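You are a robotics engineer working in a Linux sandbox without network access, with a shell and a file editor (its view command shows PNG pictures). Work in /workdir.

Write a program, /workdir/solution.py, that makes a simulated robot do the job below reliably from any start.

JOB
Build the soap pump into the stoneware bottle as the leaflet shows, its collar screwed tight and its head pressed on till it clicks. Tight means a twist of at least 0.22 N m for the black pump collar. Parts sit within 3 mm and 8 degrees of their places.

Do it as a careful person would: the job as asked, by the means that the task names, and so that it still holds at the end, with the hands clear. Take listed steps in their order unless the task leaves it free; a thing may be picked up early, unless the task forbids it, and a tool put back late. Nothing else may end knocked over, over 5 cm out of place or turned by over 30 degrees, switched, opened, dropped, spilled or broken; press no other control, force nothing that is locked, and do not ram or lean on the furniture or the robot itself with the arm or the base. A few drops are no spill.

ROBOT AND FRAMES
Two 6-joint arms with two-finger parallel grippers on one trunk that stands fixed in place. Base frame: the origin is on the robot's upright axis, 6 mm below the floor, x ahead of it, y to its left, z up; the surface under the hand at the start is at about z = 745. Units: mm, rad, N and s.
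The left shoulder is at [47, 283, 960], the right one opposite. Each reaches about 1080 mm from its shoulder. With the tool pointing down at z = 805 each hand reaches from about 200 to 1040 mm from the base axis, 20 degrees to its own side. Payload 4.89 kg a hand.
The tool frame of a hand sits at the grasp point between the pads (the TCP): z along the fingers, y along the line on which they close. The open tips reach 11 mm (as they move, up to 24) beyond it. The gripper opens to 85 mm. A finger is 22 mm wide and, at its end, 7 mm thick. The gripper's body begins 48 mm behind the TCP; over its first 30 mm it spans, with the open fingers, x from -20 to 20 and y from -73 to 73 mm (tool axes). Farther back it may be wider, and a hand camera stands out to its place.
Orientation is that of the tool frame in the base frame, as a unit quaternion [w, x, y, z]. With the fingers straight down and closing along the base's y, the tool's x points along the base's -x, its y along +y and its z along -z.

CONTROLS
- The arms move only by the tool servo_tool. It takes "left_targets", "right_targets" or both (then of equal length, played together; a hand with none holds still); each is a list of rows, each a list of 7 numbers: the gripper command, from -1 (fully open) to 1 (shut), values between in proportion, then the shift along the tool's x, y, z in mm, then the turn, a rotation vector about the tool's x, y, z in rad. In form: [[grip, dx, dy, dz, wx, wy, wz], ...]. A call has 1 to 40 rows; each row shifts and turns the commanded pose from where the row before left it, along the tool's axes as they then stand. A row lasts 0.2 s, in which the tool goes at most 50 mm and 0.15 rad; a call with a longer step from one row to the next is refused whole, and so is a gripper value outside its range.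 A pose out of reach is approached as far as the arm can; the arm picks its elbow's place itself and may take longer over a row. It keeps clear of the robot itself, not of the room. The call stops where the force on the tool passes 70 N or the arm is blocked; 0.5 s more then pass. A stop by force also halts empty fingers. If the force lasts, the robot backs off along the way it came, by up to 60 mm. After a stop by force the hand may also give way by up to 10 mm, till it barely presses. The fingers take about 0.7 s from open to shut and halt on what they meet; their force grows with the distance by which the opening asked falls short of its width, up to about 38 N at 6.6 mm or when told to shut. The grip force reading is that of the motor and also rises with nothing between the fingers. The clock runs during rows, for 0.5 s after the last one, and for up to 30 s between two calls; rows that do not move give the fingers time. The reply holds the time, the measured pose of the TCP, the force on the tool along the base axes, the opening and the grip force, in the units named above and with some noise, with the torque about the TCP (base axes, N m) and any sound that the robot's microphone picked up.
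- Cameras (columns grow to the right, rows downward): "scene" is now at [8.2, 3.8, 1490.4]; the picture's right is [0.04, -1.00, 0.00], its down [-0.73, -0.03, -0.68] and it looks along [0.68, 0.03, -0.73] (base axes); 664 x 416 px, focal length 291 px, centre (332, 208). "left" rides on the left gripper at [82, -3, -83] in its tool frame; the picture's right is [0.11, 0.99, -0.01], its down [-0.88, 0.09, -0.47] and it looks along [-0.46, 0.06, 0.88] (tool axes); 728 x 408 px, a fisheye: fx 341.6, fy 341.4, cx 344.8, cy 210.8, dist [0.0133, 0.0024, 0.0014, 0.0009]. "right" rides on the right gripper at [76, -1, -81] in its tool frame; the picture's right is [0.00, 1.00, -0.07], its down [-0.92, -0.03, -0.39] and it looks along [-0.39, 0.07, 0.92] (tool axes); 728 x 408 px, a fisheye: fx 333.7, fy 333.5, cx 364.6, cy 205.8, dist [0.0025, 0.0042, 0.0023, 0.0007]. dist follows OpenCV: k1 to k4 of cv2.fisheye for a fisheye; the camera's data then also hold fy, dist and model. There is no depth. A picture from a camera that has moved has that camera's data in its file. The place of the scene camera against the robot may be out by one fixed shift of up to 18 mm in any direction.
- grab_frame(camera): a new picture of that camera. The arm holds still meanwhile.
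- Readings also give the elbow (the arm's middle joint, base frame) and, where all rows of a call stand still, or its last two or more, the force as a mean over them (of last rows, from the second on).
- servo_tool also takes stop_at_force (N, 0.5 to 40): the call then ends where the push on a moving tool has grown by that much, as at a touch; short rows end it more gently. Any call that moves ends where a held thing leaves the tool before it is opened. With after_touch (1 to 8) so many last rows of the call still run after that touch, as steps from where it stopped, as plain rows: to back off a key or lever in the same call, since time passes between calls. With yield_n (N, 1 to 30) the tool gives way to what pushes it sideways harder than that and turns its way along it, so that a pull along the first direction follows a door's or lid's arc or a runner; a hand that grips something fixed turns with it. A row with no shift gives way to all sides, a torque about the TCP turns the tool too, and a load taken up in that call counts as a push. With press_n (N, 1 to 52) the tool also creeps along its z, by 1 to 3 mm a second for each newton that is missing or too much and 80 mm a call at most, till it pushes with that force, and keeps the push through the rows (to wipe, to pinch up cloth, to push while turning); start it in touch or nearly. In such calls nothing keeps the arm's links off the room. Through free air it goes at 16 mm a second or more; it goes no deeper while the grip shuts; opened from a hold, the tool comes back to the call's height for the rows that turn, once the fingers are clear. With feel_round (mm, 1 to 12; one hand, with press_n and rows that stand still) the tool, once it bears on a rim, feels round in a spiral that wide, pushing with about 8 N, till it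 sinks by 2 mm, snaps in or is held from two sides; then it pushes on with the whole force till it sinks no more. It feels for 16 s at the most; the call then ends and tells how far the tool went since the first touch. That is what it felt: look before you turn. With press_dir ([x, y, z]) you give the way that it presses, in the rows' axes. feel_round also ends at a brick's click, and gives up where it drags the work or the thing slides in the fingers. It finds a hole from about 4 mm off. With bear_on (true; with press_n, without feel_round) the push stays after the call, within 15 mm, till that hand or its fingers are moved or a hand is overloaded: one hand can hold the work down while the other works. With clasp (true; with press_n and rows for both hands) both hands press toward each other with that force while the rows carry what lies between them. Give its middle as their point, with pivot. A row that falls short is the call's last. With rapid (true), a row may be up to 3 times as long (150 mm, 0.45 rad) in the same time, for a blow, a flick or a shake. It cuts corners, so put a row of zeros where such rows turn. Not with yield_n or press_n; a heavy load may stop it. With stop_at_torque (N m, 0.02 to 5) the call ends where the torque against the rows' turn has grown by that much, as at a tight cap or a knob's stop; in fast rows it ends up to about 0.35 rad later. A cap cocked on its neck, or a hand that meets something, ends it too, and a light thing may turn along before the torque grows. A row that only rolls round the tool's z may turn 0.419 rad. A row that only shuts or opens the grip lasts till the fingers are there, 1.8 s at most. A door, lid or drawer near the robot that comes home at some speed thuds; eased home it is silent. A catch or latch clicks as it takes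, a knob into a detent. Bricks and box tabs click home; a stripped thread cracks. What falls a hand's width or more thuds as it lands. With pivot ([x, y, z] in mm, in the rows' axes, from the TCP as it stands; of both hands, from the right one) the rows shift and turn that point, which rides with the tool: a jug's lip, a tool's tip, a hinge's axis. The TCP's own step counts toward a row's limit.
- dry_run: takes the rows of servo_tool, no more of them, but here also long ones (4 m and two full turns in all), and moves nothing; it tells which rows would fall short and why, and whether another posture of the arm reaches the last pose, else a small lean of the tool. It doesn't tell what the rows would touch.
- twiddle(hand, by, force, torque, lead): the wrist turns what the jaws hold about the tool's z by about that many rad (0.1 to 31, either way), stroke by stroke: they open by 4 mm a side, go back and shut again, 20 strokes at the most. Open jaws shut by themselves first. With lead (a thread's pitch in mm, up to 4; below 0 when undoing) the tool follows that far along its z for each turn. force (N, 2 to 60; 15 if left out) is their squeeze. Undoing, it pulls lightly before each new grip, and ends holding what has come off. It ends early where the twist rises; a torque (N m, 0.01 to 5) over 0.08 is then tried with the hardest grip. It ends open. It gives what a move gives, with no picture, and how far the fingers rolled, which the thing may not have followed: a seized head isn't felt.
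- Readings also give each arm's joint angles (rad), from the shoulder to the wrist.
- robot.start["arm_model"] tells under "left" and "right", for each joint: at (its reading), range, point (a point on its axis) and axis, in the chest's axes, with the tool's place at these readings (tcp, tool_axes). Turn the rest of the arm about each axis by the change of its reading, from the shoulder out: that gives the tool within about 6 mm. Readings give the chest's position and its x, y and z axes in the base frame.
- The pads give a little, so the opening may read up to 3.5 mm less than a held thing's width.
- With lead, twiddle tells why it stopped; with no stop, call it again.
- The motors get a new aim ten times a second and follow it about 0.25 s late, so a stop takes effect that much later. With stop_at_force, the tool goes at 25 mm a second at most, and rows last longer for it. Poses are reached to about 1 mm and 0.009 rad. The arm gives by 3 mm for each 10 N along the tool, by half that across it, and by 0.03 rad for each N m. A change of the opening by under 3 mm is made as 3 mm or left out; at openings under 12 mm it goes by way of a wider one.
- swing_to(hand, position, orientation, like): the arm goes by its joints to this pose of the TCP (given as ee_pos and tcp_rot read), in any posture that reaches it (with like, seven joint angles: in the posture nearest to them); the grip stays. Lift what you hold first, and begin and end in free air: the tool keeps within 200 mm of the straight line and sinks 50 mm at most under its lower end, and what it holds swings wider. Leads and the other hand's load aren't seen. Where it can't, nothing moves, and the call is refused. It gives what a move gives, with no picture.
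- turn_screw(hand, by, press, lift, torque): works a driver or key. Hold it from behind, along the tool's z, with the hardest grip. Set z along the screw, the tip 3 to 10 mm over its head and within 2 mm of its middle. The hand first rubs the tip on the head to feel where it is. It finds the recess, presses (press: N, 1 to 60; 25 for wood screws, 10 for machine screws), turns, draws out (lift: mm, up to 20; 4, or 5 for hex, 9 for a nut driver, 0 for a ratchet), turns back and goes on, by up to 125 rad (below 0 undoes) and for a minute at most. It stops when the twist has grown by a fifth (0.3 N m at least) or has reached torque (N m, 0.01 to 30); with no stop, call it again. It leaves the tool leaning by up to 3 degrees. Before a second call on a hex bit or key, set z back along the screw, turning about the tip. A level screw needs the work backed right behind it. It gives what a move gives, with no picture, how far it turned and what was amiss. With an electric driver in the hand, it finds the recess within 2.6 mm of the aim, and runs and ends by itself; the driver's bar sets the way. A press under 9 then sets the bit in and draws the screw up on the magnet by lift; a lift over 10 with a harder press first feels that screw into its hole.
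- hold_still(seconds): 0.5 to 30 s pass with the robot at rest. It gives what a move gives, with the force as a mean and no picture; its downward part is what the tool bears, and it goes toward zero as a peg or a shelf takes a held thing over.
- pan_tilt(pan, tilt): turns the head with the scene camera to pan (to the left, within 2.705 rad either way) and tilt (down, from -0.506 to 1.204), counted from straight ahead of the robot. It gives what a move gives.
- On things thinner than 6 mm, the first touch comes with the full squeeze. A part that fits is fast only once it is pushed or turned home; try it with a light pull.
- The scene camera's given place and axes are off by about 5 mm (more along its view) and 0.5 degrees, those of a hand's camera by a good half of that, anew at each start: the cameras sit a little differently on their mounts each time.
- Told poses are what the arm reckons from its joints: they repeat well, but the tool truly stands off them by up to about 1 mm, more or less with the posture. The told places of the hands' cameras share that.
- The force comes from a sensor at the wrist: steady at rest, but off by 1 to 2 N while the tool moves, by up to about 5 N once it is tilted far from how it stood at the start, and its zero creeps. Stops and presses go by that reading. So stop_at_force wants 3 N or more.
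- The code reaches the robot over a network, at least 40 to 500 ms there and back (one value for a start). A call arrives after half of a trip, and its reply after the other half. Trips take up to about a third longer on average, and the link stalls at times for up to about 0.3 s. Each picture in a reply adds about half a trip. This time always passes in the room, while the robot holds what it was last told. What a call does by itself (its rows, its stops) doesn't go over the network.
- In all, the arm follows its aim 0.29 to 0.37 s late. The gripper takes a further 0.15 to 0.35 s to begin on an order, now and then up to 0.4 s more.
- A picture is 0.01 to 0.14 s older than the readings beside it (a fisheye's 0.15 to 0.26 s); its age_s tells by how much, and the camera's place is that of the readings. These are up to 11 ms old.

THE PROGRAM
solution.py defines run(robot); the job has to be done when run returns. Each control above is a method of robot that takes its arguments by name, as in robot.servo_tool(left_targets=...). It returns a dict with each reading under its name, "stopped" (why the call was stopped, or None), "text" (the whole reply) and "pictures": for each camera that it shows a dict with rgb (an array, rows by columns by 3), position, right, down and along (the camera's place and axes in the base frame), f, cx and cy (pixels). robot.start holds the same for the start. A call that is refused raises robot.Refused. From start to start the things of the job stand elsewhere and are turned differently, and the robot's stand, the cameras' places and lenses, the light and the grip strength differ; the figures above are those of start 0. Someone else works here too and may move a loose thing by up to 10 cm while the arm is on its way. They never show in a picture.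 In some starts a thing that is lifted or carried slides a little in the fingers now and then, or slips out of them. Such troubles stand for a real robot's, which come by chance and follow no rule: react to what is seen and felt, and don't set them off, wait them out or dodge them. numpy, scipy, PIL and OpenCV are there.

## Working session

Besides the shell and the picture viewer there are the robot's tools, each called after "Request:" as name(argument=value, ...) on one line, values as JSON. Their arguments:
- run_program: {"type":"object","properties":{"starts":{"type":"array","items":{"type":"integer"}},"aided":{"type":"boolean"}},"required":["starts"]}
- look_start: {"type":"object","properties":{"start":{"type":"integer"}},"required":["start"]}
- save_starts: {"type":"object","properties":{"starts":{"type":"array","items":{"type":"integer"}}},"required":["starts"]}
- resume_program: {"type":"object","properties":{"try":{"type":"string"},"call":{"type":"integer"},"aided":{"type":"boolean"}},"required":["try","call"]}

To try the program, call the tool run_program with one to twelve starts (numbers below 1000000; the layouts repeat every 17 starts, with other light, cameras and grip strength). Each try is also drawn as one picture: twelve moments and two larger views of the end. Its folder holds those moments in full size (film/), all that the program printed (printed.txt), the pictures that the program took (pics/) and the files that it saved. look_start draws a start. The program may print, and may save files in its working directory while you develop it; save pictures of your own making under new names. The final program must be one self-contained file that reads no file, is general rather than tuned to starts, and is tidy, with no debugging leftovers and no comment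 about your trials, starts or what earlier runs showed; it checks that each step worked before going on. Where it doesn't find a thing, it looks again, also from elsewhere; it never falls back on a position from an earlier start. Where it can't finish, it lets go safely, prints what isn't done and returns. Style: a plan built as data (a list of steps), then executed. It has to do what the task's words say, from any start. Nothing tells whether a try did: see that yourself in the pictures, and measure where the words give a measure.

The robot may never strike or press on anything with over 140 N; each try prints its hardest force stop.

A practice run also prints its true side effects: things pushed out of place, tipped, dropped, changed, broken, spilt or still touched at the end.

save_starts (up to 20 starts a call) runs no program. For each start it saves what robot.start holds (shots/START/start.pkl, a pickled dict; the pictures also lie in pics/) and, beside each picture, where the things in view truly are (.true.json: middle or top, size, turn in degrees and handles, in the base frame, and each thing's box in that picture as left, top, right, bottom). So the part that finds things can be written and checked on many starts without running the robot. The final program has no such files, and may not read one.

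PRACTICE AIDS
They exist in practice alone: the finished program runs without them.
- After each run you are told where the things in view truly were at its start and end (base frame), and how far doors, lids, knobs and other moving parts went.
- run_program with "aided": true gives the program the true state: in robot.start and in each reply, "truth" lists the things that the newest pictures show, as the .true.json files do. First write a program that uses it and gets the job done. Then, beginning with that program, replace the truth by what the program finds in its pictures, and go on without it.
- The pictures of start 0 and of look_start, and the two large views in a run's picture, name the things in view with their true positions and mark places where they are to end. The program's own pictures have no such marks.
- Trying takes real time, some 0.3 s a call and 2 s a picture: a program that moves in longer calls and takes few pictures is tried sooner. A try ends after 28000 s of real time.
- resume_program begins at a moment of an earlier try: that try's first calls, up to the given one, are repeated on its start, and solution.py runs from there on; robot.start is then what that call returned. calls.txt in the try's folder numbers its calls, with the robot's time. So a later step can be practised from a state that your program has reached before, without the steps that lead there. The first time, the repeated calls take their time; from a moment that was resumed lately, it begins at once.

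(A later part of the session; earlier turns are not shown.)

```bash
cd /workdir && cat src/e_room.py src/f_find.py
```

```text
# ---------------------------------------------------------------- the room, and ways through it

TABLE_Z = 745.0       # about: the cameras measure it
FAR = 40.0            # gaps wider than this aren't told apart


class Room:
    """What is known of the things on the table, and where an arm can go among them."""

    def __init__(self, robot):
        self.robot = robot
        self.arms = [Arm(robot, side) for side in ('left', 'right')]
        self.poses = {}           # the parts that stand or lie somewhere, by name
        self.built = []           # those of them that sit in or on the bottle
        self.last_seen = None     # where a part was before it went missing
        self.bottle_lost = False

    def furnish(self, board):
        """Lay out the fixed things by the board's place and size."""
        self.board, self.scale = board.pose, board.size
        self.half = BOARD_HALF * self.scale
        self.table_z = self.board.p[2] - BOARD_THICKNESS * self.scale
        self.shapes = {name: Shape(name, self.scale) for name in PARTS}
        leaflet = self.board @ Pose([self.half[0] + 10, 0, -BOARD_THICKNESS], turn(Y * 18 * DEG))
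        leaflet_room = (0, -320, 0), (150, 320, 290)
        pegs = [(self.board @ Pose([x, y, 0]), radius, height) for x, y, radius, height in np.array(PEGS) * self.scale]
        self.furniture = [box(Pose(), (200, -900, 0), (1500, 900, self.table_z)),
                          box(self.board, (*-self.half, -20), (*self.half, 0)), box(leaflet, *leaflet_room),
                          *(cylinder(foot, 0, height, radius) for foot, radius, height in pegs)]
        self.fixtures = [Body(Mesh(box_loft(*leaflet_room)), leaflet),
                         *(Body(Mesh(turned_loft(((0, 0), (0, radius), (height, radius), (height, 0)), 16)), foot)
                           for foot, radius, height in pegs)]
        self.ball_stand = pegs[0][0].shifted(Z * 12.5 * self.scale)

    def other(self, arm):
        return self.arms[arm is self.arms[0]]

    def ground(self, points):
        """The places on the board or the table that lie under these points."""
        on_board = (abs(self.board.inward(points)[..., :2]) < self.half).all(-1)
        return points * (1, 1, 0) + np.where(on_board, self.board.p[2], self.table_z)[..., None] * Z

    def over_bottle(self, height):
        """The pose at this nominal height on the bottle's axis."""
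        return self.poses['bottle'].shifted(Z * height * self.scale)

    def height_of(self, pose):
        """The nominal height of a pose over the bottle's foot."""
        return (pose.p[2] - self.poses['bottle'].p[2]) / self.scale

    def top(self, name):
        return self.poses[name].outward(Z * self.shapes[name].height)

    def body(self, name, pose=None, give=NO_GIVE):
        return Body(self.shapes[name].mesh, pose or self.poses[name], give, PARTS[name].tint)

    def held_body(self, arm, give=NO_GIVE):
        body = self.body(arm.load.name, arm.pose @ arm.load.pose, give)
        if PARTS[arm.load.name].soft:
            body.mesh = body.mesh.squashed(arm.opening / arm.load.width)
        return body

    def bodies(self, without=()):
        return (self.fixtures + [self.body(name) for name in self.poses if name not in without]
                + [self.held_body(arm) for arm in self.arms if arm.load and arm.load.name not in without])

    def blocks(self, without=()):
        return self.furniture + [Block(pose @ block.pose, block.half, block.radius)
                                 for name, pose in self.poses.items() if name not in without
                                 for block in self.shapes[name].blocks]

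    def gauge(self, arm, opening, without=(), other_pose=None):
        """A function that gives the gaps between the arm at a pose and each obstacle."""
        blocks = self.blocks(without)
        points = hand_points(opening)
        if arm.load and arm.load.name not in without:
            points = np.vstack([points, arm.load.pose.outward(self.shapes[arm.load.name].points)])
        spread = norm(points + 50 * Z).max()
        other = self.other(arm)
        other_pose = other_pose or other.pose
        other_links = other.links(other_pose)
        blocks += [Block(other_pose @ Pose(box.mean(0)), (box[1] - box[0]) / 2 + 5)
                   for box in hand_boxes(other.opening)]
        blocks.append(cylinder(other_pose, -300, -95, 48))

        def gaps(pose):
            least = np.full(len(blocks) + 1, FAR)
            links = arm.links(pose)
            if links is None or abs(arm.roll(pose)) > arm.roll_limit + 0.02:
                return least - np.inf
            if other_links is not None:
                apart = norm(links[:, None, :3] - other_links[:, :3]) - links[:, 3:] - other_links[:, 3]
                least[-1] = min(FAR, apart.min() - 15)
            hand = pose.outward(points)
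            centres = np.vstack([links[:, :3], pose.p - 50 * pose.z])
            for i, block in enumerate(blocks):
                away = block.distance(centres)
                least[i] = min(FAR, (away[:-1] - links[:, 3]).min())
                if away[-1] - spread < least[i]:
                    least[i] = min(least[i], block.distance(hand).min())
            return least
        return gaps

    def route(self, arm, goal, opening=None, other_pose=None):
        """Waypoints that lead up, across and down to the goal and keep clear; None if there are none."""
        gaps = self.gauge(arm, opening or arm.opening, other_pose=other_pose)
        start = arm.pose
        at_start, at_goal = max(gaps(start).min(), -FAR), gaps(goal).min()
        if at_goal < 1:
            return None

        def clear(pose, widening):
            wanted = min(at_start + widening * norm(pose.p - start.p), at_goal + widening * norm(pose.p - goal.p))
            return gaps(pose).min() >= min(wanted - 1.5, 5 + 80 * widening)

        def raised(end, level, back, lean):
            if end.p[2] >= level:
                return end
            outward = heading(azimuth(end.p - arm.base))
            return Pose(end.p + Z * (level - end.p[2]) - back * outward, turn(np.cross(outward, Z) * lean * DEG) @ end.R)

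        for widening, height, bend in product((0.25, 0.06, 0), (240, 310, 380, 440), ((0, 0), (0, 25), (70, 0), (120, 25))):
            waypoints = [raised(end, self.table_z + height, *bend) for end in (start, goal)] + [goal]
            poses = [pose for a, b in zip([start] + waypoints, waypoints) for pose in arm.between(a, b, 15, 0.15)]
            if all(clear(pose, widening) for pose in waypoints + poses[::-5] + poses):
                return waypoints
        return None

    def travel(self, arm, goal):
        waypoints = self.route(arm, goal)
        if waypoints is None:
            raise Trouble(f'the {arm.side} arm finds no free way')
        if not arm.follow(waypoints, step=25 if arm.load else 40) or norm(arm.pose.p - goal.p) > 8:
            raise Trouble(f'the {arm.side} arm was stopped on its way')

    def travel_to_any(self, arm, goals):
        """Go to the first of these poses that is free. Returns whether there was one."""
        gaps = self.gauge(arm, arm.opening)
        goal = next((goal for goal in goals if gaps(goal).min() > 14 and self.route(arm, goal)), None)
        if goal:
            self.travel(arm, goal)
        return bool(goal)

    def park(self, arm):
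        if norm(arm.pose.p - arm.parking.p) > 10:
            self.travel(arm, arm.parking)

# ---------------------------------------------------------------- finding things

@lru_cache(64)
def hand_mesh(opening):
    return Mesh(*(box_loft(low - 0.8, high + 0.8) for low, high in hand_boxes(opening)[:-2]))


def hand_body(pose, opening):
    return Body(hand_mesh(round(opening)), pose)


def pad_bodies(pose, opening):
    """The dark rubber facings of the two fingers."""
    half = np.array([(PAD_HALF_WIDTH, 0, -37.1), (PAD_HALF_WIDTH, 0, -4.8), (9.6, 0, -1.45), (6.2, 0, 0)])
    rim, face = np.vstack([half * (-1, 1, 1), half[::-1]]), 0.69 * Y
    mesh = Mesh(np.array([0 * rim - face, rim - face, rim + face, 0 * rim + face]))
    mesh.sharp[:] = False
    return [Body(mesh, pose @ Pose([0, side * (opening / 2 + 0.87), tip_reach(opening)]), tint='dark')
            for side in (1, -1)]


def board_mesh():
    bevel = 0.8
    return Mesh(box_loft((*(bevel - BOARD_HALF), -BOARD_THICKNESS), (*(BOARD_HALF - bevel), -bevel)))


def spot_board(views, z):
    """The board is the oblong that is darker than what lies round it."""
    step = 5.0
    xs, ys = np.arange(200, 1250, step), span(750, step)
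    floor = lattice(xs, ys, [z])
    slopes, count = 0, 0.5
    for view in views:
        seen = view.shows(floor).reshape(len(xs), -1).astype(np.float32)
        seen = cv2.erode(seen, np.ones((7, 7)))
        light = blur(np.log(sample(view.rgb, view.project(floor)).mean(1) + 8).reshape(seen.shape), 1.5)
        slope = np.array(np.gradient(light))
        slopes, count = slopes + seen * slope / (np.hypot(*slope) + 0.03), count + seen
    slopes = blur((slopes / count).transpose(1, 2, 0), 1)
    offsets = span(400, step)
    plane, found = lattice(offsets, offsets, [0]), []
    for yaw, size in product(span(44 * DEG, 2 * DEG), (0.92, 0.97, 1.02, 1.07)):
        inside = ramp((abs(plane @ turn(Z * yaw))[:, :2] - BOARD_HALF * size).max(1), step, -step)
        kernels = np.gradient(inside.reshape(len(offsets), -1).astype(np.float32))
        scores = -sum(cv2.filter2D(slopes[..., k], -1, kernels[k], borderType=cv2.BORDER_CONSTANT) for k in (0, 1))
        found.append((scores.max(), yaw, size, scores.argmax()))
    _, yaw, size, at = max(found)
    return Body(board_mesh(), Pose(floor[at], turn(Z * yaw)), (20, 20, 20, 0, 0, 0.05, 0.05), size=size)


def calibrate(camera, sightings):
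    """Correct a hand camera's place by where it shows its own pads."""
    for reach in (10, 3):
        shifts = lattice(*[span(reach, reach / 14)] * 3)
        scores = sum(match(pad, [view], -shifts @ view.pose.R.T) for view, pad in sightings)
        camera.nudge([*shifts[np.argmax(scores)], 0, 0, 0])
    return np.mean(list(fit(sightings, spreads=(1.5, 1, 0.8), loose=[camera]).values()))


NO_SHIFT = np.zeros((1, 3))
SEEN, PLAINLY_SEEN = 0.27, 0.45       # scores of a match


def flat_shifts(reach):
    return lattice(span(reach, reach / 12), span(reach, reach / 12), [0])


def best_views(views, body, others, count):
    """The views that show the most of a body."""
    shown = [Trace(view, body, others, 4).share / view.pixel_size(body.middle) for view in views]
    return [views[i] for i in np.argsort(shown)[::-1][:count] if shown[i] > 0]


def best_match(body, poses, views, shifts, others):
    """Put the body at the best of these poses, shifted, and return its score."""
    scores = np.array([match(replace(body, pose=pose), views, shifts, others) for pose in poses])
    i, j = np.unravel_index(scores.argmax(), scores.shape)
    body.pose = poses[i].shifted(shifts[j])
    return scores[i, j]


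def spun(pose, centre, rotation):
    """The pose turned about a point."""
    return Pose(centre + rotation @ (pose.p - centre), rotation @ pose.R)


def patches(room, tint, height, views, others):
    """Places over the board and round it where the views agree on a tint, the clearest first."""
    xs, ys = np.arange(-440, 170, 4.0), span(480, 4.0)
    floor = room.ground(room.board.outward(lattice(xs, ys, [0])))
    total, count = 0, 0.7
    for view in views:
        seen = view.shows(floor + Z * height, others).reshape(len(xs), -1).astype(np.float32)
        seen = cv2.erode(seen, np.ones((3, 3))) / view.pixel_size(floor).reshape(seen.shape) ** 2
        values = sample(blur(view.tint(tint), 1.5), view.project(floor + Z * height)).reshape(seen.shape)
        total, count = total + seen * values, count + seen
    agreed = blur((total / count) ** 2, 1.5)
    agreed -= blur(agreed, 12)
    peaks = np.flatnonzero((agreed == cv2.dilate(agreed, np.ones((7, 7)))) & (agreed > 0.03))
    return floor[peaks[np.argsort(-agreed.flat[peaks])]]


def refine(name, body, views, others):
    """Fit a part that lies somewhere: flat on its top, unless it clearly leans. Returns its score."""
    results = []
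    for give, handicap in [(FLAT_GIVE, 0)] + [(FREE_GIVE, 0.05)] * (body.tint not in ('green', 'steel')):
        trial = replace(body, give=give)
        fit(product(views, [trial]), others)
        results.append((match(trial, views, NO_SHIFT, others)[0] - handicap, trial.pose))
    score, body.pose = max(results, key=lambda result: result[0])
    return score


def try_at(room, name, place, tilt, views, others):
    """How well a part fits near a place when it lies at this tilt, and its pose then."""
    part = PARTS[name]
    bulk, rest = Z * part.bulk * room.scale, turn(X * tilt * DEG)
    height = -((room.shapes[name].points - bulk) @ rest.T)[:, 2].min()
    body = room.body(name, Pose(place + Z * height - rest @ bulk, rest))
    views = best_views(views, body, others, 4)
    is_round = tilt % 180 == 0 and not part.faced
    for yaws, reach in [([0], 18)] if is_round else [(np.arange(0, 360, 15), 18), (span(10, 2.5), 5)]:
        poses = [spun(body.pose, body.pose.outward(bulk), turn(Z * yaw * DEG)) for yaw in yaws]
        best_match(body, poses, views[:3], flat_shifts(reach), others)
    body.pose = body.pose.shifted(Z * (room.ground(body.pose.outward(bulk))[2] - place[2]))
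    return refine(name, body, views, others) - 0.04 * (tilt != part.rests[0]), body.pose


def with_label_ahead(room, pose, views, others):
    """Of the bottle's four quarter turns, the one that has the label where the glaze isn't."""
    label = lattice([LABEL[1][0] + 0.5], span(12, 4), np.arange(35, 70, 4)) * room.scale

    def glaze(turned):
        points, blockers = turned.outward(label), [*others, room.body('bottle', turned)]
        seen = [sample(view.tint('green'), view.project(points[view.shows(points, blockers)])) for view in views
                if unit(view.pose.p - points[0]) @ turned.x > 0.15]
        return np.concatenate([[0.6] * 10, *seen]).mean()
    return min((pose.nudged([0, 0, 0, 0, 0, k * np.pi / 2]) for k in range(4)), key=glaze)


def spot(room, name, views):
    """Search the views for a part. Returns its pose, or None."""
    part, ignored = PARTS[name], [name] + room.built * (name == 'bottle')
    others, blocks = room.bodies(without=ignored), room.blocks(without=ignored)[2:]

    def is_free(points, gap):
        return all(block.distance(points).min() > gap for block in blocks)

    if name == 'ball':
        ball = room.body(name, room.ball_stand)
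        if match(ball, best_views(views, ball, others, 3), flat_shifts(1), others).max() > SEEN:
            return ball.pose
    height = part.bulk if name == 'bottle' else min(part.bulk, 12)
    places = [place for place in patches(room, part.tint, height, views, others) if is_free(place + Z * 5, 3)]
    best = (SEEN if part.tint in ('green', 'steel') else 0.38), None
    for place in places[:6]:
        tries = [try_at(room, name, place, tilt, views, others) for tilt in part.rests]
        tries = [(score, pose) for score, pose in tries if is_free(pose.outward(room.shapes[name].points), -2)]
        best = max([best, *tries], key=lambda found: found[0])
        if best[0] > PLAINLY_SEEN:
            break
    return with_label_ahead(room, best[1], views, others) if best[1] and name == 'bottle' else best[1]


def track(room, name, views):
    """Refit a part that should lie where it was seen. Returns whether it still does."""
    body, others = room.body(name), room.bodies(without=[name])
    score = best_match(body, [body.pose], views, flat_shifts(1 if name == 'ball' else 5), others)
    if max(score, refine(name, body, views, others)) < SEEN:
        return False
    room.poses[name] = body.pose
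    return True


def move_bottle(room, pose):
    """Note the bottle's new pose; what is built into it goes along."""
    move = pose @ room.poses.get('bottle', pose).inverse()
    room.poses.update({name: move @ room.poses[name] for name in room.built}, bottle=pose)


def track_bottle(room, views):
    """Refit the bottle, and tie the later views to the first by it. Returns whether it is there."""
    bottle, others = room.body('bottle', give=FLAT_GIVE), room.bodies(without=['bottle'])
    yaws = [bottle.pose.nudged([0, 0, 0, 0, 0, yaw * DEG]) for yaw in (0, -6, 6)]
    best_match(bottle, yaws, views, flat_shifts(6), others)
    move_bottle(room, bottle.pose)
    others = room.bodies(without=['bottle'])
    fit(product(views, [bottle]), others, loose=views[1:])
    move_bottle(room, bottle.pose)
    return match(bottle, views, NO_SHIFT, others)[0] > SEEN


def track_load(room, arm, views):
    """Refit the part in a hand, which may have slid or swung between the pads. Returns its score."""
    name, hand = arm.load.name, arm.pose
    body = room.held_body(arm, (0.5, 0.5, 0.5) + (0.03 * (name != 'ball'),) * 3 + (0,))
    others = room.bodies(without=[name])
    pinch = body.pose.outward(Z * arm.load.height)
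    swings = [spun(body.pose, pinch, turn(hand.y * a * DEG)) for a in span(12 * (name != 'ball'), 3)]
    slid = replace(body)
    best_match(slid, swings, views, lattice(span(7, 0.7), [0], span(7, 0.7)) @ hand.R.T, others)
    results = []
    for trial, handicap in ((body, 0), (slid, 0.04)):
        fit(product(views, [trial]), others)
        results.append((match(trial, views, NO_SHIFT, others)[0] - handicap, trial.pose))
    score, pose = max(results, key=lambda result: result[0])
    arm.load.pose = hand.inverse() @ pose
    return score


def spot_on_bottle(room, name, views):
    """The pose of a part that sits on the bottle's axis, at or over its seat; None if it doesn't."""
    part, others = PARTS[name], room.bodies(without=[name])
    body = room.body(name, room.over_bottle(part.seat), (0.5, 0.5, 1, 0.02, 0.02, 0.1, 0))
    yaws = [body.pose.nudged([0, 0, 0, 0, 0, yaw * DEG]) for yaw in span(24 * part.faced, 4)]
    heights = np.arange(-2, part.let_go[1] - part.seat + 5, 0.4)
    best_match(body, yaws, views, lattice([0], [0], heights), others)
    fit(product(views, [body]), others)
    return body.pose if match(body, views, NO_SHIFT, others)[0] > SEEN else None


def light_in_bore(room, view):
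    """Looking down the chamber: how light its middle and the ring round that are, against its flange."""
    def light(height, radii):
        points = room.over_bottle(height).outward(np.vstack([r * room.scale * circle(24) for r in radii]))
        return np.median(sample(view.rgb, view.project(points)).mean(1))
    flange = light(PARTS['chamber'].seat + 127, (14, 15.5))
    return light(102, (1, 2, 3)) / flange, light(102, (6.8, 7.6)) / flange
```

```bash
cd /workdir && cat src/g_ways.py src/i_plan.py dev/wrap.py dev/ed.py dev/core.py
```

```text
# ---------------------------------------------------------------- where to look from, and how to take hold

SPARE_OPENING = 14.0
HOVER = 45.0                                        # how far over a part the hand stops to look at it
LEANS = (0, 6, 12, 20, 30, 42, 55, 70, 84, 100, 115)    # between the fingers and a part's axis, in degrees


def viewpoints(arm, target, distances, elevations, bearings, slant):
    """Poses of a hand whose camera sees the target. Angles are in degrees: bearings count from
    straight ahead toward the arm's own side, and the slant lies between fingers and line of sight."""
    for distance, elevation, bearing in product(distances, elevations, bearings):
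        outward = heading(arm.sign * bearing * DEG)
        sight = -outward * np.cos(elevation * DEG) - Z * np.sin(elevation * DEG)
        axes = axes_from(sight, outward - Z) @ turn(Y * slant * DEG)
        yield Pose(target - sight * distance - axes @ arm.camera.mount.p, axes)


def by_cost(options):
    """The options, given with their costs first, from the cheapest on."""
    return [option[1:] for option in sorted(options, key=lambda option: option[0])]


def holds(room, name, height, width):
    """The ways to take a part as it lies, at this place on it: pairs of an arm and a hold, the best first."""
    part, pose = PARTS[name], room.poses[name]
    along = pose.R.T @ axes_from(-pose.z, pose.x if part.faced else Z)
    fingers, hands, options = hand_points(width + 2), [], []
    for spin, lean in product(range(0, 360, 15), {*LEANS, *np.negative(LEANS)}):
        axes = along @ turn(Z * spin * DEG) @ turn(Y * lean * DEG)
        hand = Pose(Z * height + (part.depth - tip_reach(width)) * axes[:, 2], axes)
        if (pose @ hand).z[2] < -0.55 and all(block.distance(hand.outward(fingers)).min() > 0 for block in room.shapes[name].blocks):
            hands.append((lean, pose @ hand))
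    for arm in room.arms:
        gaps = room.gauge(arm, width + SPARE_OPENING, [name], room.other(arm).parking)
        for lean, hand in hands:
            low = gaps(hand)
            if low[:2].min() < -4 or low[2:].min() < 3 or gaps(hand.shifted(Z * (HOVER + 15))).min() < 3:
                continue
            hand = hand.shifted(Z * max(0, 1 - low[:2].min()))
            cost = (max(angle_between(hand.z, -Z) / DEG, abs(lean)) + 60 * abs(hand.y[2]) + 15 * (hand.x @ pose.z > 0.3)
                    + 3 * abs(arm.roll(hand)) - 2 * min(low[2:].min(), 18) - 10 * min(low[:2].min(), 1)
                    + 0.04 * arm.sign * (room.poses['bottle'].p[1] - pose.p[1]))
            options.append((cost, arm, Hold(name, hand.inverse() @ pose, height, width)))
    return by_cost(options)


def hand_for(room, hold):
    return room.poses[hold.name] @ hold.pose.inverse()


def choose_hold(room, name):
    """An arm and a hold with which a part can be set in; else ones with which it can be laid elsewhere."""
    for height, width in np.array(PARTS[name].grips) * room.scale:
        choices = holds(room, name, height, width)
        direct = (choice for choice in choices if setting_axes(room, *choice) is not None)
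        for arm, hold in chain(islice(direct, 4), choices[:4]):
            if room.route(arm, hand_for(room, hold).shifted(Z * HOVER), hold.width + SPARE_OPENING, room.other(arm).parking):
                return arm, hold
    raise Trouble(f'no hand can get at the {name}')


def setting_axes(room, arm, hold):
    """How to turn a part that is held so as it goes into the bottle; None if it can't go in so."""
    part, bottle, hand = PARTS[hold.name], room.poses['bottle'], hold.pose.inverse()
    if angle_between(hand.z, -Z) > (part.lean + 8) * DEG or abs(hold.width - part.width * room.scale) > 1:
        return None
    gaps = room.gauge(arm, hold.width + SPARE_OPENING, ['bottle', hold.name, *room.built], room.other(arm).parking)
    heights = part.let_go[0], room.height_of(Pose(room.top(part.onto))) + 25
    bulk, aside = hand.outward([60, 0, -300]), heading(arm.sign * 115 * DEG)
    choices = [bottle.R @ turn(Z * spin * DEG) for spin in ([0] if part.faced else range(0, 360, 10))]
    for axes in sorted(choices, key=lambda axes: -aside @ axes @ bulk):
        if all(gaps(Pose(room.over_bottle(height).p, axes) @ hand).min() > 10 for height in heights):
            return axes
    return None


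def way_up(room, arm):
    """The way to lift a load so that it keeps off what stands close to it."""
    gaps = room.gauge(arm, arm.opening)
    return max([Z, *unit(Z + 0.4 * circle(8))],
               key=lambda way: 20 * way[2] + min(8, *(gaps(arm.pose.shifted(way * d))[2:].min() for d in (12, 25, 40))))


def resting_places(room, arm):
    """Poses of a hand at which its load lies in a free place on the board, the handiest first."""
    name, hand_on_part = arm.load.name, arm.load.pose.inverse()
    part, blocks = PARTS[name], room.blocks()[2:]
    gaps = room.gauge(arm, arm.load.width + SPARE_OPENING, [name])
    places = room.board.outward(lattice([-105, -55, 0], span(250, 25), [0]) * room.scale)
    room_round = np.min([block.distance(places + Z * 5) for block in blocks], 0).clip(max=70)
    room_round += norm(places - room.poses['bottle'].p).clip(max=150)
    places = places[np.argsort(0.1 * norm(places - arm.base) - room_round)[:8]]
    hinge = X if part.faced else unit(hand_on_part.y * (1, 1, 0))
    bulk = Z * part.bulk * room.scale
    for tilt, yaw, place, sense in product(part.rests, sorted(span(180, 30), key=abs), places, (1, -1)):
        axes = turn(hinge * sense * tilt * DEG)
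        front = axes[:, 0 if part.faced or tilt % 180 == 0 else 2]
        axes = turn(Z * ((yaw + 180) * DEG - azimuth(front))) @ axes
        points = (room.shapes[name].points - bulk) @ axes.T
        middle = place - Z * points[:, 2].min()
        hand = Pose(middle - axes @ bulk, axes) @ hand_on_part
        if hand.z[2] < -0.4 and gaps(hand)[:2].min() > -2 and gaps(hand)[2:].min() > 15:
            if all(block.distance(middle + points).min() > 15 for block in blocks):
                yield hand


def screwing_holds(room):
    """The arms that can steady the bottle while the other turns the collar, each with its pose in
    the bottle's frame; the best first."""
    bottle, options = room.poses['bottle'], []
    collar = room.over_bottle(PARTS['collar'].seat + 30).p
    for holder in room.arms:
        worker = room.other(holder)
        if not worker.reaches(worker.rolled(collar + Z * 70, -Z, 0)):
            continue
        gaps = room.gauge(holder, FULL_OPENING, ['bottle'], worker.parking)
        for face, pitch, side, height in product((90, 180, 270), (30, 20, 10), (-1, 1), (60, 72, 84)):
            outward = heading(face * DEG + np.pi / 2 * round((azimuth(room.board.x) - azimuth(bottle.x)) / (np.pi / 2)))
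            way = -outward * np.cos(pitch * DEG) - Z * np.sin(pitch * DEG)
            hold = Pose(outward * 20 + Z * height * room.scale, axes_from(way, side * Z))
            hand = bottle @ hold
            clear = min(gaps(hand.shifted(-hand.z * back)).min() for back in (0, 30, 60))
            if clear > 6:
                worker_gaps = room.gauge(worker, 58, ['bottle', *room.built], hand)
                apart = min(worker_gaps(worker.rolled(collar, -Z, roll)).min() for roll in span(2.7, 0.45))
                if apart > 3:
                    options.append((-min(clear, 12) - min(apart, 15), holder, hold))
    return by_cost(options)


# ---------------------------------------------------------------- the plan

ATTEMPTS = 6

PLAN = [
    ('find the board and the parts', survey, {}),
    ('set the red seal into the neck', install, dict(name='seal')),
    ('press the seal home', press_home, dict(name='seal', opening=20, forces=(25, 48))),
    ('lower the white chamber through the seal', install, dict(name='chamber')),
    ('press the chamber home', press_home, dict(name='chamber', opening=14, forces=(20, 40))),
    ('let the ball into the chamber', install, dict(name='ball')),
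    ('set the spring on the ball', install, dict(name='spring')),
    ('set the blue piston on the spring', install, dict(name='piston')),
    ('press the piston home', press_home, dict(name='piston', opening=0, forces=(15,))),
    ('set the black collar over the piston', install, dict(name='collar')),
    ('screw the collar tight', screw_collar, {}),
    ('slide the yellow sleeve onto the piston', install, dict(name='sleeve')),
    ('set the head on, its nozzle over the label', install, dict(name='head')),
    ('press the head on till it clicks', press_home, dict(name='head', opening=0, forces=(22, 32, 42, 52, 52))),
    ('take the hands away', clear_hands, {}),
]


def carry_out(room, title, action, details):
    """Try a step till its own checks pass. Returns whether they did."""
    for _ in range(ATTEMPTS):
        try:
            if room.bottle_lost:
                search(room, ['bottle'], room.poses['bottle'].p)
                room.bottle_lost = False
            action(room, **details)
            return True
        except (Trouble, room.robot.Refused) as trouble:
            print(f'{title}: {trouble}')
            recover(room)
    return False


def recover(room):
    for _ in range(3):
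        try:
            return clear_hands(room)
        except (Trouble, room.robot.Refused) as trouble:
            print(f'while clearing the hands: {trouble}')


def run(robot):
    room = Room(robot)
    for number, step in enumerate(PLAN):
        if not carry_out(room, *step):
            print('Not done: ' + '; '.join(title for title, _, _ in PLAN[number:]))
            return
    print('The pump is built.')

# ================= dev wrapper
import pickle, time as _time, traceback, functools
np.set_printoptions(precision=1, suppress=True, linewidth=200)
class D: pass
D.log=[]; D.T={}; D.lines=[]; D.stack=[]; D.room=None; D.calls=0; D.t=0
def dsay(*a): D.lines.append('%4d %5.0f '%(D.calls,D.t)+'  '*len(D.stack)+' '.join(str(x) for x in a))
def dfmt(v):
    if isinstance(v,(float,np.floating)): return '%.2f'%v
    if isinstance(v,Arm): return v.side
    if isinstance(v,Pose): return 'P%s tilt %.1f az %.0f'%(v.p,min(angle_between(v.z,Z),angle_between(v.z,-Z))/DEG,azimuth(v.x)/DEG)
    if isinstance(v,(tuple,list)): return '('+' '.join(dfmt(x) for x in v[:9])+')' if len(v)<10 else '[%d]'%len(v)
    if isinstance(v,(Room,View,Body)): return ''
    return str(v)
class Spy:
    def __init__(s,r): s._r=r; s.start=r.start; s.Refused=r.Refused
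    def __getattr__(s,k):
        f=getattr(s._r,k)
        def g(**kw):
            r=f(**kw); D.calls+=1; D.t=r.get('t',D.t)
            for t in r.get('truth',[]) if k=='grab_frame' else []: D.T[t['name'].split()[-1]]=t
            if r.get('stopped'): dsay('STOP',r['stopped'][:110])
            for l in r['text'].split('\n'):
                if 'heard' in l: dsay('SOUND',l)
            if k=='grab_frame':
                m=D.room; pic=dict(r['pictures'][kw['camera']]); pic['rgb']=cv2.imencode('.png',np.asarray(pic['rgb']))[1]
                D.log.append(dict(tag='/'.join(D.stack),side=kw['camera'],pic=pic,truth=r.get('truth',[]),call=D.calls,
                    hands={b.side:(b.pose.p,b.pose.R,b.opening) for b in m.arms},
                    cams={b.side:[(c.p,c.R) for c in (b.camera.told_mount,b.camera.mount)] for b in m.arms},
                    loads={b.side:(b.load.name,b.load.pose.p,b.load.pose.R) for b in m.arms if b.load},
                    poses={n:(p.p,p.R) for n,p in m.poses.items()},built=list(m.built),
                    board=(m.board.p,m.board.R,m.scale) if hasattr(m,'board') else None))
            return r
        return g
def derr(n,pose=None):
    m=D.room; pose=pose or m.poses.get(n)
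    if pose is None: return ''
    s=''
    if 'bottle' in m.poses and n!='bottle' and norm((pose.p-m.poses['bottle'].p)[:2])<25:
        s='rel %s h %.1f tilt %.1f '%((pose.p-m.poses['bottle'].p)[:2],m.height_of(pose),angle_between(pose.z,Z)/DEG)
        if n=='head': s+='yaw %.1f '%(wrap(azimuth(pose.x)-azimuth(m.poses['bottle'].x))/DEG)
    if n in D.T:
        t=D.T[n]; s+='| err %s tilt %.0f/%d'%(m.body(n,pose).middle-t['centre'],angle_between(pose.z,Z)/DEG,t['tilt'])
        if PARTS[n].faced: s+=' yaw %.1f'%(wrap(azimuth(pose.x)-(t['yaw']-90)*DEG)/DEG)
    return s
def dheld(a): return derr(a.load.name,a.pose@a.load.pose) if a.load else ''
EXTRA=dict(spot=lambda a,r:derr(a[1],r) if r else '', track=lambda a,r:derr(a[1]), track_bottle=lambda a,r:'%s %.1f '%(D.room.poses['bottle'].p,azimuth(D.room.poses['bottle'].x)/DEG)+derr('bottle'),
    track_load=lambda a,r:'inhand %s '%a[1].load.pose.p+dheld(a[1]), spot_on_bottle=lambda a,r:derr(a[1],r) if r else '', lower_in=lambda a,r:dheld(a[1]).split('|')[0]+str(a[1].force),
    take=lambda a,r:'opening %.1f'%a[1].opening, screw_stroke=lambda a,r:'%s %s %.2f roll %.1f'%(a[0].pose.p,a[0].force,a[0].torque[2],a[0].roll(a[0].pose)))
def dwrap(name,nest):
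    f=globals()[name]
    @functools.wraps(f)
    def g(*a,**k):
        head=name+' '+' '.join(x for x in (dfmt(x) for x in [*a,*k.values()] if not (isinstance(x,list) and x and isinstance(x[0],(View,Body)))) if x)
        if nest: dsay(head); D.stack.append(' '.join(head.split()[:2]) if nest>1 else name)
        try: r=f(*a,**k)
        finally:
            if nest: D.stack.pop()
        if not nest or name in EXTRA: dsay(head,'#%d'%(len(D.log)-1),'->',dfmt(r),'m%.2f'%D.m,EXTRA[name](a,r) if name in EXTRA else '')
        return r
    globals()[name]=g
D.m=0
_match=match
def match(*a,**k):
    r=_match(*a,**k); D.m=r.max(); return r
for n in 'survey install press_home screw_collar clear_hands'.split(): dwrap(n,2)
for n in 'search fetch take set_in inspect put_down steady_bottle lower_in'.split(): dwrap(n,1)
for n in 'spot try_at track track_bottle track_load spot_on_bottle light_in_bore screw_stroke calibrate'.split(): dwrap(n,0)
PLAN=[(t,globals()[a.__name__],d) for t,a,d in PLAN]
_init=Room.__init__
def _i(s,r): D.room=s; _init(s,r)
Room.__init__=_i
_print=print
def print(*a): _print(*a); dsay('PRINT',*a)
_run=run
def run(robot):
    t0=_time.time()
    try: _run(Spy(robot))
    except Exception: print(traceback.format_exc()[-900:])
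    finally:
        _print('calls',D.calls,'pics',len(D.log),'t %.0f real %.0f cpu %.0f'%(D.t,_time.time()-t0,_time.process_time()))
        pickle.dump(D.log,open('log2.pkl','wb')); open('trace.txt','w').write('\n'.join(D.lines)+'\n')
import glob
def F(k): return glob.glob('/workdir/src/%s_*.py'%k)[0] if len(k)==1 else k
def sub(k,a,b,n=1):
    f=F(k); s=open(f).read(); assert s.count(a)>=1,(f,a); assert n==0 or s.count(a)==1,('multi',f,a); open(f,'w').write(s.replace(a,b))
def between(k,a,b,new):
    f=F(k); s=open(f).read(); i=s.index(a); j=s.index(b,i+1) if b else len(s); open(f,'w').write(s[:i]+new+s[j:])
import os
os.environ['OMP_NUM_THREADS']='1'; os.environ['OPENBLAS_NUM_THREADS']='1'
import glob,pickle,sys,time,re
for f in sorted(glob.glob('/workdir/src/*.py')): exec(compile(open(f).read(),f,'exec'))
cv2.setNumThreads(1)
np.set_printoptions(precision=2,suppress=True,linewidth=200)
from geo import grid
def load(run):
    log=pickle.load(open(f'/workdir/runs/{run}/log.pkl','rb')); T={}
    for e in log:
        e['seen']=[t['name'].split()[-1] for t in e.get('truth',[])]
        for t in e.get('truth',[]): T[t['name'].split()[-1]]=t
        e['T']=dict(T)
    return log
def overlay(view,bodies,c=None,half=None,n=400,gamma=0.6,label='',others=(),img=None):
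    c=bodies[0].middle if c is None else c; half=half or bodies[0].mesh.radius*1.25
    uv=view.project(c); k=n/(2*half/view.pixel_size(c))
    M=np.array([[-k,0,n/2+k*uv[0]],[0,-k,n/2+k*uv[1]]])
    src=view.rgb if img is None else np.dstack([img*255]*3)
    im=cv2.warpAffine((255*(src.clip(0,255)/255.)**gamma).astype(np.uint8)[...,::-1].copy(),M,(n,n),flags=cv2.INTER_CUBIC)
    for b in bodies:
        t=Trace(view,b,[*bodies,*others],max(1,7/k))
        for p,o in zip(t.pixels,t.outline):
            q=M@[*p,1]; cv2.circle(im,(int(round(q[0])),int(round(q[1]))),1,(0,255,0) if o else (255,0,255),-1)
    cv2.putText(im,label,(3,14),0,.45,(0,255,255)); return im
def save(ims,cols,name='m'): cv2.imwrite(f'/workdir/dev/{name}.png',grid(ims,cols))
TINT=dict(bottle='green',seal='red',chamber='white',ball='steel',spring='steel',piston='blue',collar='black',sleeve='yellow',head='black')
def true_pose(n,t,shape):
    c=np.array(t['centre'])
    if n=='chamber' and t['tilt']>45:
        a=heading((t['yaw']-90)*DEG)*np.cos(6.3*DEG)+Z*np.sin(6.3*DEG); R=axes_from(a,Z)
    else: R=turn(Z*(t['yaw']-90)*DEG)
    return Pose(c-R@shape.mesh.middle,R)
def true_board(log):
    b=[e['T']['board'] for e in log if 'board' in e['T']][0]; k=b['size'][0]/640
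    return Body(board_mesh(),Pose([*b['centre'][:2],b['foot_top_z'][0]+BOARD_THICKNESS*k],turn(Z*(b['yaw']+90)*DEG)),(.4,.4,.6,0,0,.006,.001),size=k)
def Hd(e,side=None): return Pose(*e['hands'][side or e['side']][:2])
def views_of(log,board,cams=None):
    cams={} if cams is None else cams
    for e in log:
        if e['side']=='scene': continue
        cam=cams.setdefault(e['side'],Camera(Hd(e),e['pic']))
        e['view']=View(e['pic'],cam,Hd(e),[hand_body(Hd(e,k),e['hands'][k][2]) for k in e['hands']])
        e['view'].balance(board.pose.outward(lattice(span(120,20),span(280,20),[0])))
    return cams
class Rb: pass
_start=pickle.load(open('/workdir/shots/5/start.pkl','rb'))
def load2(run):
    log=pickle.load(open(glob.glob(f'/workdir/runs/{run}/log2.pkl')[0],'rb')); T={}
    for e in log:
        e['seen']=[t['name'].split()[-1] for t in e['truth']]
        for t in e['truth']: T[t['name'].split()[-1]]=t
        e['T']=dict(T)
    return log
def pic_of(e): return dict(e['pic'],rgb=cv2.imdecode(e['pic']['rgb'],1))
def room_of(e):
    rb=Rb(); rb.start=_start; room=Room(rb); p,R,k=e['board']; room.furnish(Body(None,Pose(p,R),size=k))
    room.poses={n:Pose(*v) for n,v in e['poses'].items()}; room.built=list(e['built'])
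    for a in room.arms:
        a.pose=Pose(*e['hands'][a.side][:2]); a.opening=e['hands'][a.side][2]
        a.camera.told_mount,a.camera.mount=(Pose(*c) for c in e['cams'][a.side])
        if a.side in e['loads']:
            n,p,R=e['loads'][a.side][:3]; a.load=mk_hold(n,Pose(p,R),k)
    return room
def mk_hold(n,pose,k): return Hold(n,pose,*(np.array(PARTS[n].grips[0])*k))
def view2(room,e):
    a=room.arms[e['side']=='right']; v=View(pic_of(e),a.camera,[hand_body(Hd(e,k),e['hands'][k][2]) for k in e['hands']])
    v.balance(room.board.outward(lattice(span(120,15),span(280,15),[0]))); return v
```

```bash
cd /workdir && cat src/h_steps.py
```

```text
# ---------------------------------------------------------------- looking

# Rounds of places to look at, in the board's frame (y toward the arm's side), each with a bearing.
BOARD_ROUND = ((-90, 190, 180), (40, 190, 140), (-40, 20, 150))
WIDER_ROUNDS = (((60, 60, 110), (-220, 60, 140), (-120, 280, 150), (50, 240, 180)),
                ((-300, 150, 170), (-150, 400, 170), (30, 380, 150), (0, 100, 90), (-130, 100, 110)))


def view_of(room, picture, camera):
    return View(picture, camera, [hand_body(arm.pose, arm.opening) for arm in room.arms])


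def look(room, arm):
    arm.rest()
    view = view_of(room, room.robot.grab_frame(camera=arm.side)['pictures'][arm.side], arm.camera)
    view.balance(room.board.outward(lattice(span(120, 15), span(280, 15), [0])))
    return view


def tour(room, stations, mirrored=True):
    """Views from above of these places, by both hands."""
    views = []
    highest = max([room.board.p[2] + 140] + [room.top(name)[2] for name in room.built])
    for arm in sorted(room.arms, key=lambda arm: -norm(arm.pose.p - arm.parking.p)):
        arm.set_jaws(FULL_OPENING)
        for x, y, bearing in stations:
            target = room.board.outward([x, y * (arm.sign if mirrored else 1), 0])
            poses = viewpoints(arm, target, (320, 360, 400), (65, 55, 75, 45), (bearing, 180), 15)
            if room.travel_to_any(arm, (pose for pose in poses if pose.p[2] > highest + 45)):
                views.append(look(room, arm))
        room.park(arm)
    return views


def note_parts(room, names, views):
    """Note where the views show these parts. Returns the ones that they don't show."""
    missing = []
    for name in names:
        pose = spot(room, name, views)
        if pose is None:
            missing.append(name)
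        elif name == 'bottle':
            move_bottle(room, pose)
        else:
            room.poses[name] = pose
    return missing


def search(room, names, near=None):
    """Look for parts from ever more places, first round the one where they are thought to be."""
    if near is not None:
        x, y, _ = room.board.inward(near)
        names = note_parts(room, names, tour(room, [(x, y, 170), (x, y, 120)], mirrored=False))
    for stations in (WIDER_ROUNDS[0], BOARD_ROUND, WIDER_ROUNDS[1]):
        if names:
            names = note_parts(room, names, tour(room, stations))
    if names:
        raise Trouble('not found: the ' + ', the '.join(names))


def calibrate_arm(arm, views):
    bare = [view.unblocked() for view in views if view.camera is arm.camera]
    sightings = [(view, pad) for view in bare for pad in pad_bodies(view.carrier, FULL_OPENING)]
    if calibrate(arm.camera, sightings) < 0.3:
        raise Trouble(f'the {arm.side} camera does not show its fingers')


def survey(room):
    """Find the board and all the parts."""
    for arm in room.arms:
        arm.set_jaws(FULL_OPENING)
    pictures = {side: room.robot.grab_frame(camera=side)['pictures'][side] for side in ('scene', 'left', 'right')}
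    views = [view_of(room, pictures[arm.side], arm.camera) for arm in room.arms]
    for arm in room.arms:
        calibrate_arm(arm, views)
    overall = views + [view_of(room, pictures['scene'], Camera(Pose(), pictures['scene']))]
    board = spot_board(overall, TABLE_Z + BOARD_THICKNESS)
    fit(product(overall, [board]), spreads=(6, 4, 3, 2, 1.3, 0.9))
    room.furnish(board)
    close = tour(room, BOARD_ROUND)
    for arm in room.arms:
        calibrate_arm(arm, views + close)
    if fit(product(close, [board]))[board] < 0.3:
        raise Trouble('the board is not found')
    room.furnish(board)
    room.poses.clear()
    search(room, note_parts(room, sorted(PARTS, key=lambda name: -PARTS[name].width), close))


def watch(room, observer, height, worker_poses=()):
    """Bring a hand's camera beside the bottle, out of the way of the other hand at these poses."""
    observer.set_jaws(FULL_OPENING)
    gauges = [room.gauge(observer, FULL_OPENING, other_pose=pose) for pose in worker_poses]
    poses = viewpoints(observer, room.over_bottle(height).p, (190, 215, 245, 290), (18, 28), (100, 85, 115, 130, 150), 34)
    if not room.travel_to_any(observer, (pose for pose in poses if all(gaps(pose).min() > 12 for gaps in gauges))):
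        raise Trouble('there is no free place from which to watch the bottle')


def look_at_bottle(room, arm):
    """Views of the bottle by this hand and the other, and its pose by them."""
    views = [look(room, arm), look(room, room.other(arm))]
    if not track_bottle(room, views):
        room.bottle_lost = True
        raise Trouble('the bottle is not where it was')
    return views


def inspect(room, arm, name):
    """Look whether a part sits in or on the bottle, and note it as built if it does."""
    part = PARTS[name]
    if part.sunk:
        arm.set_jaws(60)
        poses = viewpoints(arm, room.top('chamber'), (150, 180), (90,), (115, 140, 90, 180), 8)
        if not room.travel_to_any(arm, poses):
            raise Trouble('there is no free place from which to look into the chamber')
        middle, ring = light_in_bore(room, look_at_bottle(room, arm)[0])
        pose = room.over_bottle(part.seat)
    else:
        pose = spot_on_bottle(room, name, look_at_bottle(room, arm))
    if pose is None:
        raise Trouble(f'the {name} is not on the bottle')
    room.poses[name] = pose
    if name not in room.built:
        room.built.append(name)


# ---------------------------------------------------------------- handling

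def open_and_lift(arm):
    width, arm.load = arm.load.width, None
    arm.set_jaws(max(width, arm.opening) + SPARE_OPENING)
    arm.back_off(Z, HOVER)


def take(room, arm, hold):
    """From just over a part: close the hand on it, and lift it."""
    hand = hand_for(room, hold)
    for rise, step in ((8, 4), (0, 1.5)):
        if not arm.feel(hand.shifted(Z * rise), step=step) and arm.pose.p[2] > hand.p[2] + 2:
            raise Trouble(f'the fingers touched something over the {hold.name}')
    arm.set_jaws(0)
    if not (6 if PARTS[hold.name].soft else hold.width - 3) < arm.opening < hold.width + 3:
        raise Trouble(f'the fingers did not close on the {hold.name}')
    pose = arm.pose.inverse() @ room.poses.pop(hold.name)
    arm.load = replace(hold, pose=pose.shifted(-Y * pose.outward(Z * hold.height)[1]))
    arm.back_off(way_up(room, arm), 40)


def fetch(room, name):
    """Take a part up. Returns the arm that holds it."""
    for _ in range(5):
        if name not in room.poses:
            search(room, [name], room.last_seen)
        arm, hold = choose_hold(room, name)
        room.park(room.other(arm))
        arm.set_jaws(hold.width + SPARE_OPENING)
        hand = hand_for(room, hold)
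        room.travel(arm, hand.shifted(Z * HOVER))
        if not track(room, name, [look(room, arm)]):
            room.last_seen = room.poses.pop(name).p
        elif norm(hand_for(room, hold).p - hand.p) < 4:
            take(room, arm, hold)
            return arm
    raise Trouble(f'the {name} does not stay in its place')


def put_down(room, arm):
    """Lay what a hand holds on the board."""
    room.park(room.other(arm))
    for hand in resting_places(room, arm):
        if room.travel_to_any(arm, [hand.shifted(Z * 25)]):
            arm.feel(hand.shifted(-Z * 6), force=4)
            room.last_seen = arm.pose.p
            open_and_lift(arm)
            return
    raise Trouble(f'there is no free place for the {arm.load.name}')


def upright_at(room, arm, foot):
    """The hand's pose at which its load stands upright on this point, the right way round."""
    part = arm.pose @ arm.load.pose
    axes = room.poses['bottle'].R if PARTS[arm.load.name].faced else turn_onto(part.z, Z) @ part.R
    return Pose(foot, axes) @ arm.load.pose.inverse()


def line_up(room, arm, entry):
    """By both cameras, bring the load upright over its opening, with this height on it just short of that."""
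    onto = PARTS[arm.load.name].onto
    for _ in range(5):
        views = look_at_bottle(room, arm)
        if track_load(room, arm, views) < 0.15:
            raise Trouble(f'the {arm.load.name} does not sit in the fingers as it should')
        goal = upright_at(room, arm, room.top(onto) + Z * (5 - entry * room.scale))
        if norm(goal.p - arm.pose.p) < 2 and norm(turn_vector(goal.R.T @ arm.pose.R)) < 1.5 * DEG:
            return
        if not arm.reaches(goal):
            raise Trouble(f'the {arm.load.name} sits askew in the fingers')
        arm.feel(goal, step=2.5)


def lower_in(room, arm, offset):
    """Lower the lined-up load till it can be let go. Returns whether it got that far."""
    part = PARTS[arm.load.name]
    mouth = room.top(part.onto) - Z * part.entries[-1] * room.scale + offset
    end = room.over_bottle(part.let_go[0]).p
    gentle = min(part.push, 8)
    for foot, force, step in ((mouth + Z * 1.5, gentle, 1), (mouth - Z * 3, gentle, 1), (end, part.push, 1.5)):
        if not arm.feel(upright_at(room, arm, foot), force, step):
            break
    return room.height_of(arm.pose @ arm.load.pose) < part.let_go[1]


def set_in(room, arm):
    """Carry the load to the bottle, and lower it in."""
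    name, hold = arm.load.name, arm.load.pose.inverse()
    part, axes = PARTS[name], setting_axes(room, arm, arm.load)
    if axes is None:
        raise Trouble(f'the {name} has to be taken another way')
    top = room.top(part.onto)
    room.travel(arm, Pose(top + Z * 16, axes) @ hold)
    watch(room, room.other(arm), room.height_of(Pose(top)) + 15, [Pose(room.over_bottle(part.let_go[0]).p, axes) @ hold])
    for entry in part.entries[:-1]:
        line_up(room, arm, entry)
    for offset in [np.zeros(3)] * 2 + [*(0.8 * circle(4)), *(1.5 * circle(6))]:
        line_up(room, arm, part.entries[-1])
        lined_up = arm.pose
        if lower_in(room, arm, offset):
            return
        arm.follow([arm.pose.shifted(Z * (lined_up.p - arm.pose.p))], step=3)
    raise Trouble(f'the {name} does not go in')


def install(room, name):
    arm = fetch(room, name)
    arm.clicked = False
    set_in(room, arm)
    open_and_lift(arm)
    inspect(room, arm, name)


def is_home(room, name):
    pose, seat = room.poses[name], room.over_bottle(PARTS[name].seat)
    askew = norm(turn_vector(pose.R.T @ seat.R)) if PARTS[name].faced else angle_between(pose.z, Z)
    return norm(pose.p - seat.p) < 1.8 and askew < 5 * DEG


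def press_home(room, name, opening, forces):
    """Press on a part's top with the finger tips, unless it is home already."""
    if is_home(room, name):
        return
    arm = min(room.arms, key=lambda arm: norm(arm.pose.p - room.top(name)))
    arm.set_jaws(opening)
    top = room.over_bottle(room.height_of(Pose(room.top(name)))).p
    hand = Pose(top + Z * tip_reach(opening), axes_from(-Z, heading(arm.sign * 115 * DEG)))
    room.travel(arm, hand.shifted(Z * 15))
    watch(room, room.other(arm), room.height_of(Pose(top)), [hand.shifted(-Z * 15)])
    arm.feel(hand.shifted(-Z * 10))
    for force in forces:
        arm.servo(np.zeros((8, 6)), press_n=force)
        if arm.clicked:
            break
    arm.back_off(Z, 30)
    arm.set_jaws(60)
    inspect(room, arm, name)
    if not is_home(room, name):
        raise Trouble(f'the {name} is not home')


THREAD_PITCH, TIGHT = 3.0, 0.4


def steady_bottle(room):
    """Take the bottle by its body. Returns the arm that holds it."""
    for arm in room.arms:
        room.park(arm)
    for holder, hold in screwing_holds(room):
        holder.set_jaws(FULL_OPENING)
        if room.travel_to_any(holder, [room.poses['bottle'] @ hold @ Pose(-Z * 70)]):
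            if not track_bottle(room, [look(room, holder)]):
                room.bottle_lost = True
                raise Trouble('the bottle is not where it was')
            for back in (25, 0):
                if not holder.feel(room.poses['bottle'] @ hold @ Pose(-Z * back), step=4):
                    raise Trouble('the fingers touched something beside the bottle')
            holder.set_jaws(PARTS['bottle'].width * room.scale + 5)
            holder.set_jaws(0)
            if abs(holder.opening - PARTS['bottle'].width * room.scale) > 3:
                raise Trouble('the fingers did not close on the bottle')
            return holder
    raise Trouble('no hand can steady the bottle')


def screw_stroke(arm):
    """Turn the gripped collar as far as the wrist goes. Returns whether it has come tight."""
    twist, firm = 0, 0
    while arm.roll(arm.pose) < 2.4:
        angle = 0.25 if twist < 0.15 else 0.04
        if not arm.servo([[0, 0, 0, 0, 0, angle], [0] * 6, [0] * 6], press_n=6):
            raise Trouble('the hand was stopped while it turned the collar')
        twist = arm.torque[2] - arm.idle_twist
        firm += twist > 0.3
        if twist > 0.6 or firm >= 3 and twist > TIGHT:
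            return True
    return False


def screw_collar(room):
    part = PARTS['collar']
    width = part.width * room.scale
    holder = steady_bottle(room)
    arm = room.other(holder)

    def on_collar(rise, roll):
        height = (room.poses['collar'].p[2] - room.poses['bottle'].p[2]) + part.grips[0][0] * room.scale
        return arm.rolled(room.poses['bottle'].p + Z * (height - part.depth + tip_reach(width) + rise), -Z, roll)

    arm.set_jaws(width + SPARE_OPENING)
    room.travel(arm, on_collar(60, -2.6))
    for _ in range(8):
        inspect(room, arm, 'collar')
        if not arm.feel(on_collar(0, -2.6), step=4):
            raise Trouble('the fingers touched something over the collar')
        arm.idle_twist = arm.torque[2]
        arm.set_jaws(0)
        if abs(arm.opening - width) > 3:
            raise Trouble('the fingers did not close on the collar')
        tight = screw_stroke(arm)
        arm.set_jaws(width + SPARE_OPENING)
        arm.follow([on_collar(15, arm.roll(arm.pose)), on_collar(15, -2.6)])
        if tight:
            break
    arm.back_off(Z, 50)
    inspect(room, arm, 'collar')
    holder.set_jaws(FULL_OPENING)
    holder.back_off(-holder.pose.z, 70)
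    if not tight or not is_home(room, 'collar'):
        raise Trouble('the collar has not come tight on its seat')


def clear_hands(room):
    """Lay down or let go of whatever is held, and take both hands well away."""
    for arm in sorted(room.arms, key=lambda arm: -arm.pose.p[2]):
        if arm.load:
            arm.back_off(Z, 30 + room.shapes[arm.load.name].height)
            put_down(room, arm)
        elif norm(arm.pose.p - arm.parking.p) > 10:
            arm.set_jaws(max(arm.asked_opening, arm.opening + SPARE_OPENING * (arm.asked_opening == 0)))
            arm.back_off(-arm.pose.z, 60)
    for arm in sorted(room.arms, key=lambda arm: -arm.pose.p[2]):
        room.park(arm)
```

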